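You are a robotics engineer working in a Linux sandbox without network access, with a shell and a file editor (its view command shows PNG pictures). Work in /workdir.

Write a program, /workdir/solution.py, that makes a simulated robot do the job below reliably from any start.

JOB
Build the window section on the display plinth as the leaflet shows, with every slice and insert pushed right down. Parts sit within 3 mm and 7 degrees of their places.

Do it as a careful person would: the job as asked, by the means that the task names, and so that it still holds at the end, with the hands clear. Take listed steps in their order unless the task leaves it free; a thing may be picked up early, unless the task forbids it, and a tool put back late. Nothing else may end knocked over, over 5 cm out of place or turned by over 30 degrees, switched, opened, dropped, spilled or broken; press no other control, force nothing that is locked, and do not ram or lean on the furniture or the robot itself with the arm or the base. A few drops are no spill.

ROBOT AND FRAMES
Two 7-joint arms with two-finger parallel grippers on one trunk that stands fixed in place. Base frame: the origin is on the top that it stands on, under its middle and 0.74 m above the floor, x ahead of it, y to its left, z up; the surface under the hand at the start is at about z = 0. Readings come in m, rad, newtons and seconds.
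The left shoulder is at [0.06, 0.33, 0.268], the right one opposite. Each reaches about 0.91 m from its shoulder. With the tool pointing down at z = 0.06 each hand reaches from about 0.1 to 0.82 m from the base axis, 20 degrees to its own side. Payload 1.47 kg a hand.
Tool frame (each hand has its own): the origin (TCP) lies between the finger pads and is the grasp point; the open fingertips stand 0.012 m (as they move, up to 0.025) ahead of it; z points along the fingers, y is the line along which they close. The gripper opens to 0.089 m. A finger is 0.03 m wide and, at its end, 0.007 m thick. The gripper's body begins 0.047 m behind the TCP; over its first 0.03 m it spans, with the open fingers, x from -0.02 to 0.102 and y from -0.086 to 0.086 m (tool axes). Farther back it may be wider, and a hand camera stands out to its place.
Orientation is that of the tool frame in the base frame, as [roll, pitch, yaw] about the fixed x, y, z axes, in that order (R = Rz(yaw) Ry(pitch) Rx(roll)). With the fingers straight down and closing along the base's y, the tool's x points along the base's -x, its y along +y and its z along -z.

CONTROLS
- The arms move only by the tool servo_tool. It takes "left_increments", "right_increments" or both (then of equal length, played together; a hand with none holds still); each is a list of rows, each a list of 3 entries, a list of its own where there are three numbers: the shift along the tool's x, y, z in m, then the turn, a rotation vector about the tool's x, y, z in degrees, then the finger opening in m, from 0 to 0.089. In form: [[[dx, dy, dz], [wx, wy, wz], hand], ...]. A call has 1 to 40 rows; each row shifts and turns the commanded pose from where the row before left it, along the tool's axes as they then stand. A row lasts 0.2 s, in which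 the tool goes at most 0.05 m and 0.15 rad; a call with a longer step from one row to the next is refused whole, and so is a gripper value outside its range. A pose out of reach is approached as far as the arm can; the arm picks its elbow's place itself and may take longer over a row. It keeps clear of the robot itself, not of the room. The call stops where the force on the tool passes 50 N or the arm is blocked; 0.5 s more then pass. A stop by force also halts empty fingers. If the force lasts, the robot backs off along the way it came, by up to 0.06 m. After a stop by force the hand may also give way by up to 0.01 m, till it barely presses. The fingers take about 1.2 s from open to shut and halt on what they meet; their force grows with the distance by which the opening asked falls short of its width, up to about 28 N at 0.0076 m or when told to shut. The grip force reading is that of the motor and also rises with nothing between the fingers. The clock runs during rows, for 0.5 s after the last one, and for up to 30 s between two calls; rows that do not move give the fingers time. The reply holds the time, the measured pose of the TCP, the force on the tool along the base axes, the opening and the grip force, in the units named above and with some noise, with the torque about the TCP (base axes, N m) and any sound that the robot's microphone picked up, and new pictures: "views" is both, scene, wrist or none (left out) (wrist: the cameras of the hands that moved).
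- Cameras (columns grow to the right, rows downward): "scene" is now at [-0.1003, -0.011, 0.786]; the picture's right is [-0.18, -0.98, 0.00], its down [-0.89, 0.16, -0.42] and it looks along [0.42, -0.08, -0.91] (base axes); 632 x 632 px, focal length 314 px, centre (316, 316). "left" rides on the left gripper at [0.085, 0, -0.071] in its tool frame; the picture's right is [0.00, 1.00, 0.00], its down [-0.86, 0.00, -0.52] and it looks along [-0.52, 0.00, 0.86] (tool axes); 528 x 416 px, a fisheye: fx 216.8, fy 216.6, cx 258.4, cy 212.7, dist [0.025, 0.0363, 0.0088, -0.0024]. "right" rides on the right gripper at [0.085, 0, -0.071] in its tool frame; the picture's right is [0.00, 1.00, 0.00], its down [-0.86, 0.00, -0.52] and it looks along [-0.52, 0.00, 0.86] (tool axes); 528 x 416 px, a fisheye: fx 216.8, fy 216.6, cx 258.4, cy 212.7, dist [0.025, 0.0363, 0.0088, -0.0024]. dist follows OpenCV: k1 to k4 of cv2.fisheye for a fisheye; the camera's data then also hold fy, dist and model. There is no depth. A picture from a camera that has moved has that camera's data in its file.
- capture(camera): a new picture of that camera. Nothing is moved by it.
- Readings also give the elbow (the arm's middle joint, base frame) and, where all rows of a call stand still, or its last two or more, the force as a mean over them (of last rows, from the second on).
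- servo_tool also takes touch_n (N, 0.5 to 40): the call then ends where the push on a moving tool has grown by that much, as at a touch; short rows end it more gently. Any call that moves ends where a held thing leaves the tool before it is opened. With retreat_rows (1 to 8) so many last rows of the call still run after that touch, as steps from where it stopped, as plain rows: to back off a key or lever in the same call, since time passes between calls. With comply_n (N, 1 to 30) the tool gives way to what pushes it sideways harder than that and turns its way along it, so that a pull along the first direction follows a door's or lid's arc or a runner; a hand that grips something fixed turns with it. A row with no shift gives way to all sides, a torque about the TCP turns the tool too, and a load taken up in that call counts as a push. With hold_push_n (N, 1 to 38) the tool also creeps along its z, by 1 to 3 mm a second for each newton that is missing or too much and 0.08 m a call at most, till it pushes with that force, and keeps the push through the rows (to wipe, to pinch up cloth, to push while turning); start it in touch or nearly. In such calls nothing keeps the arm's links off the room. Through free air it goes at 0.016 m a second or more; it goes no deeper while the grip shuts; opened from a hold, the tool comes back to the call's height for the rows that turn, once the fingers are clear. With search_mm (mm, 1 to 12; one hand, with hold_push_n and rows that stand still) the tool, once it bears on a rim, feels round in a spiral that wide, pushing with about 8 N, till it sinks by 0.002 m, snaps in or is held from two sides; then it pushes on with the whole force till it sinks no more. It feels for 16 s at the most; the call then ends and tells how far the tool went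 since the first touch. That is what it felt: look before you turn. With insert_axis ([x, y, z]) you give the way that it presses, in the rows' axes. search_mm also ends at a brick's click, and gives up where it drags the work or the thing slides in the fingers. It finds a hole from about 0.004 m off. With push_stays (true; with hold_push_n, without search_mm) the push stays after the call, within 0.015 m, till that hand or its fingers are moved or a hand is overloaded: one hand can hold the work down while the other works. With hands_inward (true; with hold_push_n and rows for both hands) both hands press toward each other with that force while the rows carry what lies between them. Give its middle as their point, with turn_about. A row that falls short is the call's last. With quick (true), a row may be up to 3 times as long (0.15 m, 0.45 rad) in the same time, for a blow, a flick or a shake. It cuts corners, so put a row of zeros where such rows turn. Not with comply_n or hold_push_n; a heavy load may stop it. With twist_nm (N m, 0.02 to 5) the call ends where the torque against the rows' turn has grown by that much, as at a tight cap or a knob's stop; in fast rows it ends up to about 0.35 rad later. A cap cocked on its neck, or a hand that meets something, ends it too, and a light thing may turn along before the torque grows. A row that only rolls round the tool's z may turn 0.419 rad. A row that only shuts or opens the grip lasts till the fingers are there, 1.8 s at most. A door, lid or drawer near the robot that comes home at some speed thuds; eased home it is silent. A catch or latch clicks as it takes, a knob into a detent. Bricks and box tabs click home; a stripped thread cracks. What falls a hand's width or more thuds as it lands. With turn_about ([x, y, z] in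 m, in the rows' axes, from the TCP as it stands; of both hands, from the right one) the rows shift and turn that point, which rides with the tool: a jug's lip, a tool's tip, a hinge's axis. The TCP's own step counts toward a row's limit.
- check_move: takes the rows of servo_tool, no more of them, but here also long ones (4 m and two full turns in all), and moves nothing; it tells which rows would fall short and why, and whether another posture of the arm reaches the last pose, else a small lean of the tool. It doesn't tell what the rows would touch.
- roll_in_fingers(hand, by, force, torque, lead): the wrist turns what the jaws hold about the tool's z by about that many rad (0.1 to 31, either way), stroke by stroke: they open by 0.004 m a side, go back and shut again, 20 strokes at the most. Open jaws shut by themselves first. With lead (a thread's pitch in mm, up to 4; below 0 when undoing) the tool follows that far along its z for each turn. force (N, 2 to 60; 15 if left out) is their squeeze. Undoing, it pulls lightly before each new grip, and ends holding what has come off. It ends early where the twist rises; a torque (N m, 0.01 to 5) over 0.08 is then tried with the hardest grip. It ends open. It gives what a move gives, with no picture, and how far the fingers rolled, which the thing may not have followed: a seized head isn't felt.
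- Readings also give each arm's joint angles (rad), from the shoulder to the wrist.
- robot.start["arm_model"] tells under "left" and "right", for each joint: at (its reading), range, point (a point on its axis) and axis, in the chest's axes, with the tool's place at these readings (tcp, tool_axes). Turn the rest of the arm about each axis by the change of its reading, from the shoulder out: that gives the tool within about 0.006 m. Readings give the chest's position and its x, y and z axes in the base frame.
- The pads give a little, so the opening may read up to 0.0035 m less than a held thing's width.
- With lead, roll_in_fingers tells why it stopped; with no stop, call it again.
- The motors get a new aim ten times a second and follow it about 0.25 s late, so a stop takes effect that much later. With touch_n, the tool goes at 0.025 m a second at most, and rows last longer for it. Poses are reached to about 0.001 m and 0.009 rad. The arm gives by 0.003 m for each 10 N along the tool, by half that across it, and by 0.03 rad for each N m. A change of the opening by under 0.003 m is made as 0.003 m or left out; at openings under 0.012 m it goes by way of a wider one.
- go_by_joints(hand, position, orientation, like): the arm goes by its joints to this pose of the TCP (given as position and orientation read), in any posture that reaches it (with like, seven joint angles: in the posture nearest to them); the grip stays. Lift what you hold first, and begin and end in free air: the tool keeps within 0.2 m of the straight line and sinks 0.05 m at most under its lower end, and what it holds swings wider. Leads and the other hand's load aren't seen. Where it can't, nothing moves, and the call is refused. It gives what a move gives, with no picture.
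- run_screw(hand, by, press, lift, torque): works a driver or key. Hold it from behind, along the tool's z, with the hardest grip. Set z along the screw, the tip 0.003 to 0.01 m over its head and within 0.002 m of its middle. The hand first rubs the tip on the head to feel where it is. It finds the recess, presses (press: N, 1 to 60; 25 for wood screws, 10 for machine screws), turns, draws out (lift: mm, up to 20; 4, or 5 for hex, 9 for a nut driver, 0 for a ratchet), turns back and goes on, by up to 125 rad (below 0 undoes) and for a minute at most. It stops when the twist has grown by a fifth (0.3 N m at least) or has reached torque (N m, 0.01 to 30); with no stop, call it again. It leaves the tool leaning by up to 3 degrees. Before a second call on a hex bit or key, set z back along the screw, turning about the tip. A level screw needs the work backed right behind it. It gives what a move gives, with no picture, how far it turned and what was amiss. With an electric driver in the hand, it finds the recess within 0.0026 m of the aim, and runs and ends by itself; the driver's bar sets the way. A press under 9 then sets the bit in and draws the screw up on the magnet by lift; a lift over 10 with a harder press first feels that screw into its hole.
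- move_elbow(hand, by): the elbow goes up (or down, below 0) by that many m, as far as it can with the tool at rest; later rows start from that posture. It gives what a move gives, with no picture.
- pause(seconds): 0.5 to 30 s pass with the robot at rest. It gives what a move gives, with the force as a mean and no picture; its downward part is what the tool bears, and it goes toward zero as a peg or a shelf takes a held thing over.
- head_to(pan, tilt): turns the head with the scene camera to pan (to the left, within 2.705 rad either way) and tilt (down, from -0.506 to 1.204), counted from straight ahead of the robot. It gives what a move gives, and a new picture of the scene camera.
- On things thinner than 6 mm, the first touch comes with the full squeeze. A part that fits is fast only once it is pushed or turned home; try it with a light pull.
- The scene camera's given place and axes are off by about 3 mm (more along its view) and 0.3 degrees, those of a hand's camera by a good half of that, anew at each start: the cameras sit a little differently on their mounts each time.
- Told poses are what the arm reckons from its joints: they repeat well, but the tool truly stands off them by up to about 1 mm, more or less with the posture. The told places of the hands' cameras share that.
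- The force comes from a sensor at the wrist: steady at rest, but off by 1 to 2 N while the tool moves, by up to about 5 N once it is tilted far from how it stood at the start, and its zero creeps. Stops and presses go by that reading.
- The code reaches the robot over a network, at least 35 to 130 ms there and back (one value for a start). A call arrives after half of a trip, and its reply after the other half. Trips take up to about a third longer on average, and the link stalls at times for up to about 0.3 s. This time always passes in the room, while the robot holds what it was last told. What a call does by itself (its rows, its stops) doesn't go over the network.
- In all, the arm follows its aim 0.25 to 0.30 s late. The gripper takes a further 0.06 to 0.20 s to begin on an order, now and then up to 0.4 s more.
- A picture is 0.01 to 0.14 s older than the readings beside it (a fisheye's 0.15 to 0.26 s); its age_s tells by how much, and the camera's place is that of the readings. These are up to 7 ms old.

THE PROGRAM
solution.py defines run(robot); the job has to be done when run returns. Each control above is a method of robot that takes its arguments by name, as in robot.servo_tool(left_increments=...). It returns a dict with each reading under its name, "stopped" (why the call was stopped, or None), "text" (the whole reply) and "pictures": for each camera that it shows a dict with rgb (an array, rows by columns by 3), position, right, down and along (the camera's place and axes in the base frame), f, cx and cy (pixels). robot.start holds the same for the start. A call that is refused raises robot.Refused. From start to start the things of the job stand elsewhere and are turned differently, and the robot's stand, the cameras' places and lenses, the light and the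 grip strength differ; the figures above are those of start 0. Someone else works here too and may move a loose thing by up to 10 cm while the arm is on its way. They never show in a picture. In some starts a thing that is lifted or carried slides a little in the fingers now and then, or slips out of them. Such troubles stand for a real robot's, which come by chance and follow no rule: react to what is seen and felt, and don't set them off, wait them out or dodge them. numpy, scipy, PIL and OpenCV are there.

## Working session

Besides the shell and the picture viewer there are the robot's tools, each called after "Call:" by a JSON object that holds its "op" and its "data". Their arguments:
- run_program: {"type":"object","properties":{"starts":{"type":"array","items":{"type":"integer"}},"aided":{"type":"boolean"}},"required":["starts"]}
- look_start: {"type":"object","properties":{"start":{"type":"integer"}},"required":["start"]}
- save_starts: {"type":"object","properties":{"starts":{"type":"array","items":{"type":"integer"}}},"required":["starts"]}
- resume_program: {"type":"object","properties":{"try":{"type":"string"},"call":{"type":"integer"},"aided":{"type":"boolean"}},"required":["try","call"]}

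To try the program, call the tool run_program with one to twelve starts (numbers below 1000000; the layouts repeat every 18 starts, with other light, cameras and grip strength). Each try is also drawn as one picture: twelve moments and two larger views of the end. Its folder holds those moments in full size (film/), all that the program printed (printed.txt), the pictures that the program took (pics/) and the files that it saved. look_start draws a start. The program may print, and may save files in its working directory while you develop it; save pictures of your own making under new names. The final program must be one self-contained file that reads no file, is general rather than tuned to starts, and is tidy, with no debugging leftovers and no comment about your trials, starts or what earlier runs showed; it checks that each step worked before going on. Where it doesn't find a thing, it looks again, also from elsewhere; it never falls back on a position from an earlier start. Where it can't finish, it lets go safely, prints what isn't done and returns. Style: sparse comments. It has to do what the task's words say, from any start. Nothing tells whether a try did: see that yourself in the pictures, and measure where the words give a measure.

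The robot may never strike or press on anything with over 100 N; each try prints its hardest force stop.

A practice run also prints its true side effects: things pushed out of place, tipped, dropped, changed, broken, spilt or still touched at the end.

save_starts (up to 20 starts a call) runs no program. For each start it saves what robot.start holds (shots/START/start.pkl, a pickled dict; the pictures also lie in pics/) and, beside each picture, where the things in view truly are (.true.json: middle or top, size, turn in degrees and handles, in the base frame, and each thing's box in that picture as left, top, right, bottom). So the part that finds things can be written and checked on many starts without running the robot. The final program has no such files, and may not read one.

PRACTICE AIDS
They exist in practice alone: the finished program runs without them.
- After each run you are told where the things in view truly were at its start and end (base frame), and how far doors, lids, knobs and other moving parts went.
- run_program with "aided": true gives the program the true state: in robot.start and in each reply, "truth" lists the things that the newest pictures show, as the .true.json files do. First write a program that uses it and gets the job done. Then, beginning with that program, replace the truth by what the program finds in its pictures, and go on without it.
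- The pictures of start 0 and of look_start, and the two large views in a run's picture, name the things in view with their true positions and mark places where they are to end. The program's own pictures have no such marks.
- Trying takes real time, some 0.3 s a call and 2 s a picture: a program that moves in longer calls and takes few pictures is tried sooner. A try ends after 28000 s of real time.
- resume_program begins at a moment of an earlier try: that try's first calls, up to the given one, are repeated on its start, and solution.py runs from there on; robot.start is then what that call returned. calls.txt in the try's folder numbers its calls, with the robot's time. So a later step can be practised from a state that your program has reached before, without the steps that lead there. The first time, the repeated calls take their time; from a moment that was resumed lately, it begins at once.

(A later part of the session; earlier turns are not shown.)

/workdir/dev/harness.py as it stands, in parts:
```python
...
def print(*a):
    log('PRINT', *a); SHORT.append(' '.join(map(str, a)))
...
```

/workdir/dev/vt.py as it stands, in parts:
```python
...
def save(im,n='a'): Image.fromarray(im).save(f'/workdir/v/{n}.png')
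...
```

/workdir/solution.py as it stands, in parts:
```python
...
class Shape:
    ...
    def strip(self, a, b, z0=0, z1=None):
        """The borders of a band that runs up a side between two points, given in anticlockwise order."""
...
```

View /tmp/y116.png

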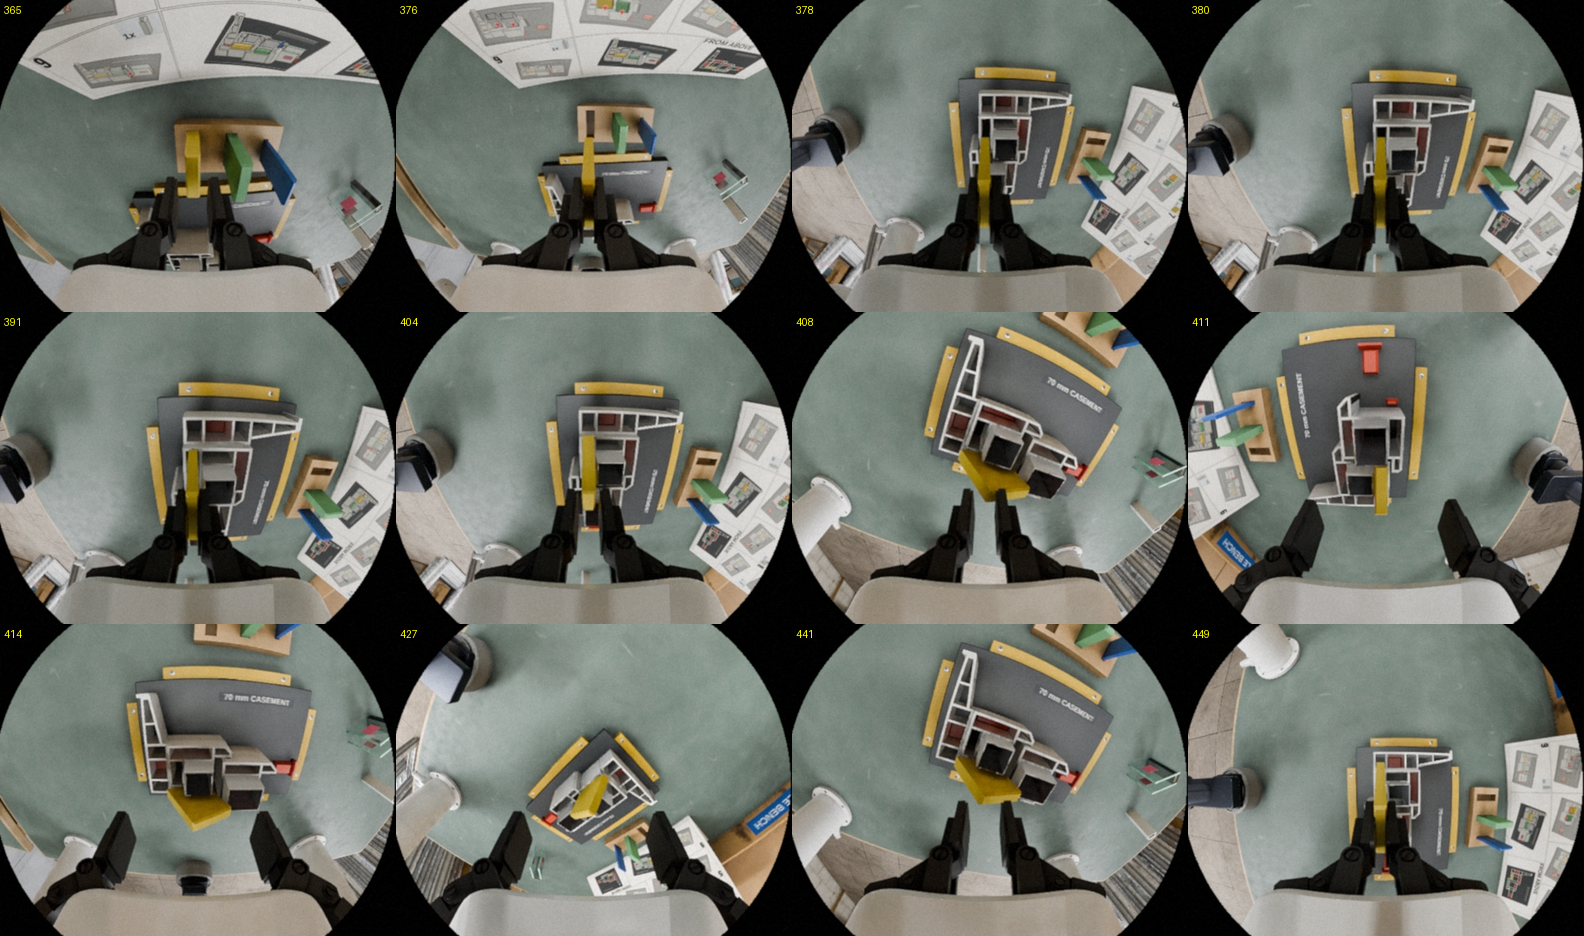

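```bash
cd /workdir; python3 - <<'EOF'
from PIL import Image, ImageDraw
import glob,os
W,H=396,312
im=Image.new('RGB',(W*4,H*2))
for row,(run,name) in enumerate([('056_start115',404),('056_start118',154)]):
    calls=[l.split() for l in open(f'runs/{run}/calls.txt') if l.strip() and l.split()[0].isdigit()]
    idx=name+sum(1 for c in calls if int(c[0])<0)
    pics=sorted(glob.glob(f'runs/{run}/pics/*_[lr]*.png'))
    nums=[int(os.path.basename(p)[:3]) for p in pics]
    off={'056_start115':30,'056_start118':25}[run]
    print(run,[n for n in nums if name-15<n<name+70])
    gaps=[n for n in nums if name+off-12<n][:4]
    for i,n in enumerate(gaps):
        p=Image.open(pics[nums.index(n)]).convert('RGB').resize((W,H),Image.LANCZOS)
        ImageDraw.Draw(p).text((4,4),f'{run} {n}',fill=(255,255,0))
        im.paste(p,(i*W,row*H))
im.save('/tmp/slips.png')
EOF
for r in runs/053_* runs/054_* runs/056_*; do echo "$r: $(md5sum < $r/solution.py | cut -c1-8) $(tr '\n' ';' < $r/printed.txt)"; done; md5sum solution.py
```

```text
056_start115 [391, 404, 407, 433, 436, 440, 449, 453, 456, 459, 463, 466, 470]
056_start118 [144, 151, 153, 156, 163, 168, 175, 185, 188, 191, 194, 200, 206, 209, 211, 221]
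runs/053_start101: 475321f4 cill: the lift was cut short;square steel: the carry was cut short;wide steel: the carry was cut short;bridge: it does not go in;The window section is built.;
runs/053_start102: 475321f4 The window section is built.;
runs/053_start103: 475321f4 The window section is built.;
runs/053_start104: 475321f4 bead: the fingers did not get round it;The window section is built.;
runs/053_start105: 475321f4 cill: it is not where it was;frame: the carry was cut short;frame: the arm was stopped on its way;frame: the carry was cut short;frame: the fingers did not get round it;frame: the lift was cut short;The window section is built.;
runs/053_start106: 475321f4 wide steel: it is not where it was;The window section is built.;
runs/054_start107: 475321f4 sash: it slipped out of the fingers;wide steel: the carry was cut short;The window section is built.;
runs/054_start108: 475321f4 The window section is built.;
runs/054_start109: 475321f4 sash: it is not where it was;bridge: it does not go in;bridge: it does not go in;The window section is built.;
runs/054_start110: 475321f4 bead: the fingers did not get round it;The window section is built.;
runs/054_start111: 475321f4 frame: the lift was cut short;The window section is built.;
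runs/054_start112: 475321f4 The window section is built.;
runs/056_start113: 475321f4 The window section is built.;
runs/056_start114: 475321f4 The window section is built.;
runs/056_start115: 475321f4 glazing: the lift was cut short;The window section is built.;
runs/056_start116: 475321f4 sash: it is not where it was;yellow foam: it did not stay where it was put;The window section is built.;
runs/056_start117: 475321f4 The window section is built.;
runs/056_start118: 475321f4 square steel: the lift was cut short;The window section is built.;
475321f491b8d3f85883afb5663ee3c1  solution.py
```

View /tmp/slips.png

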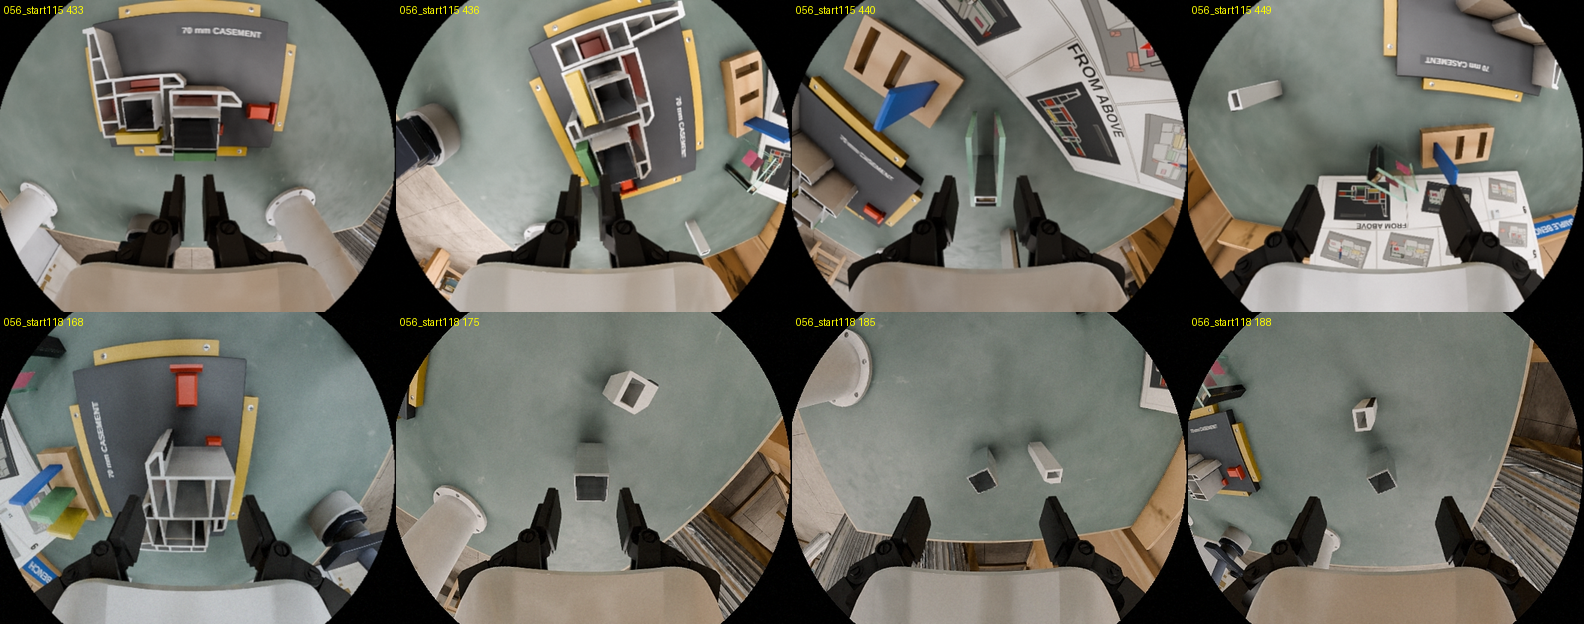

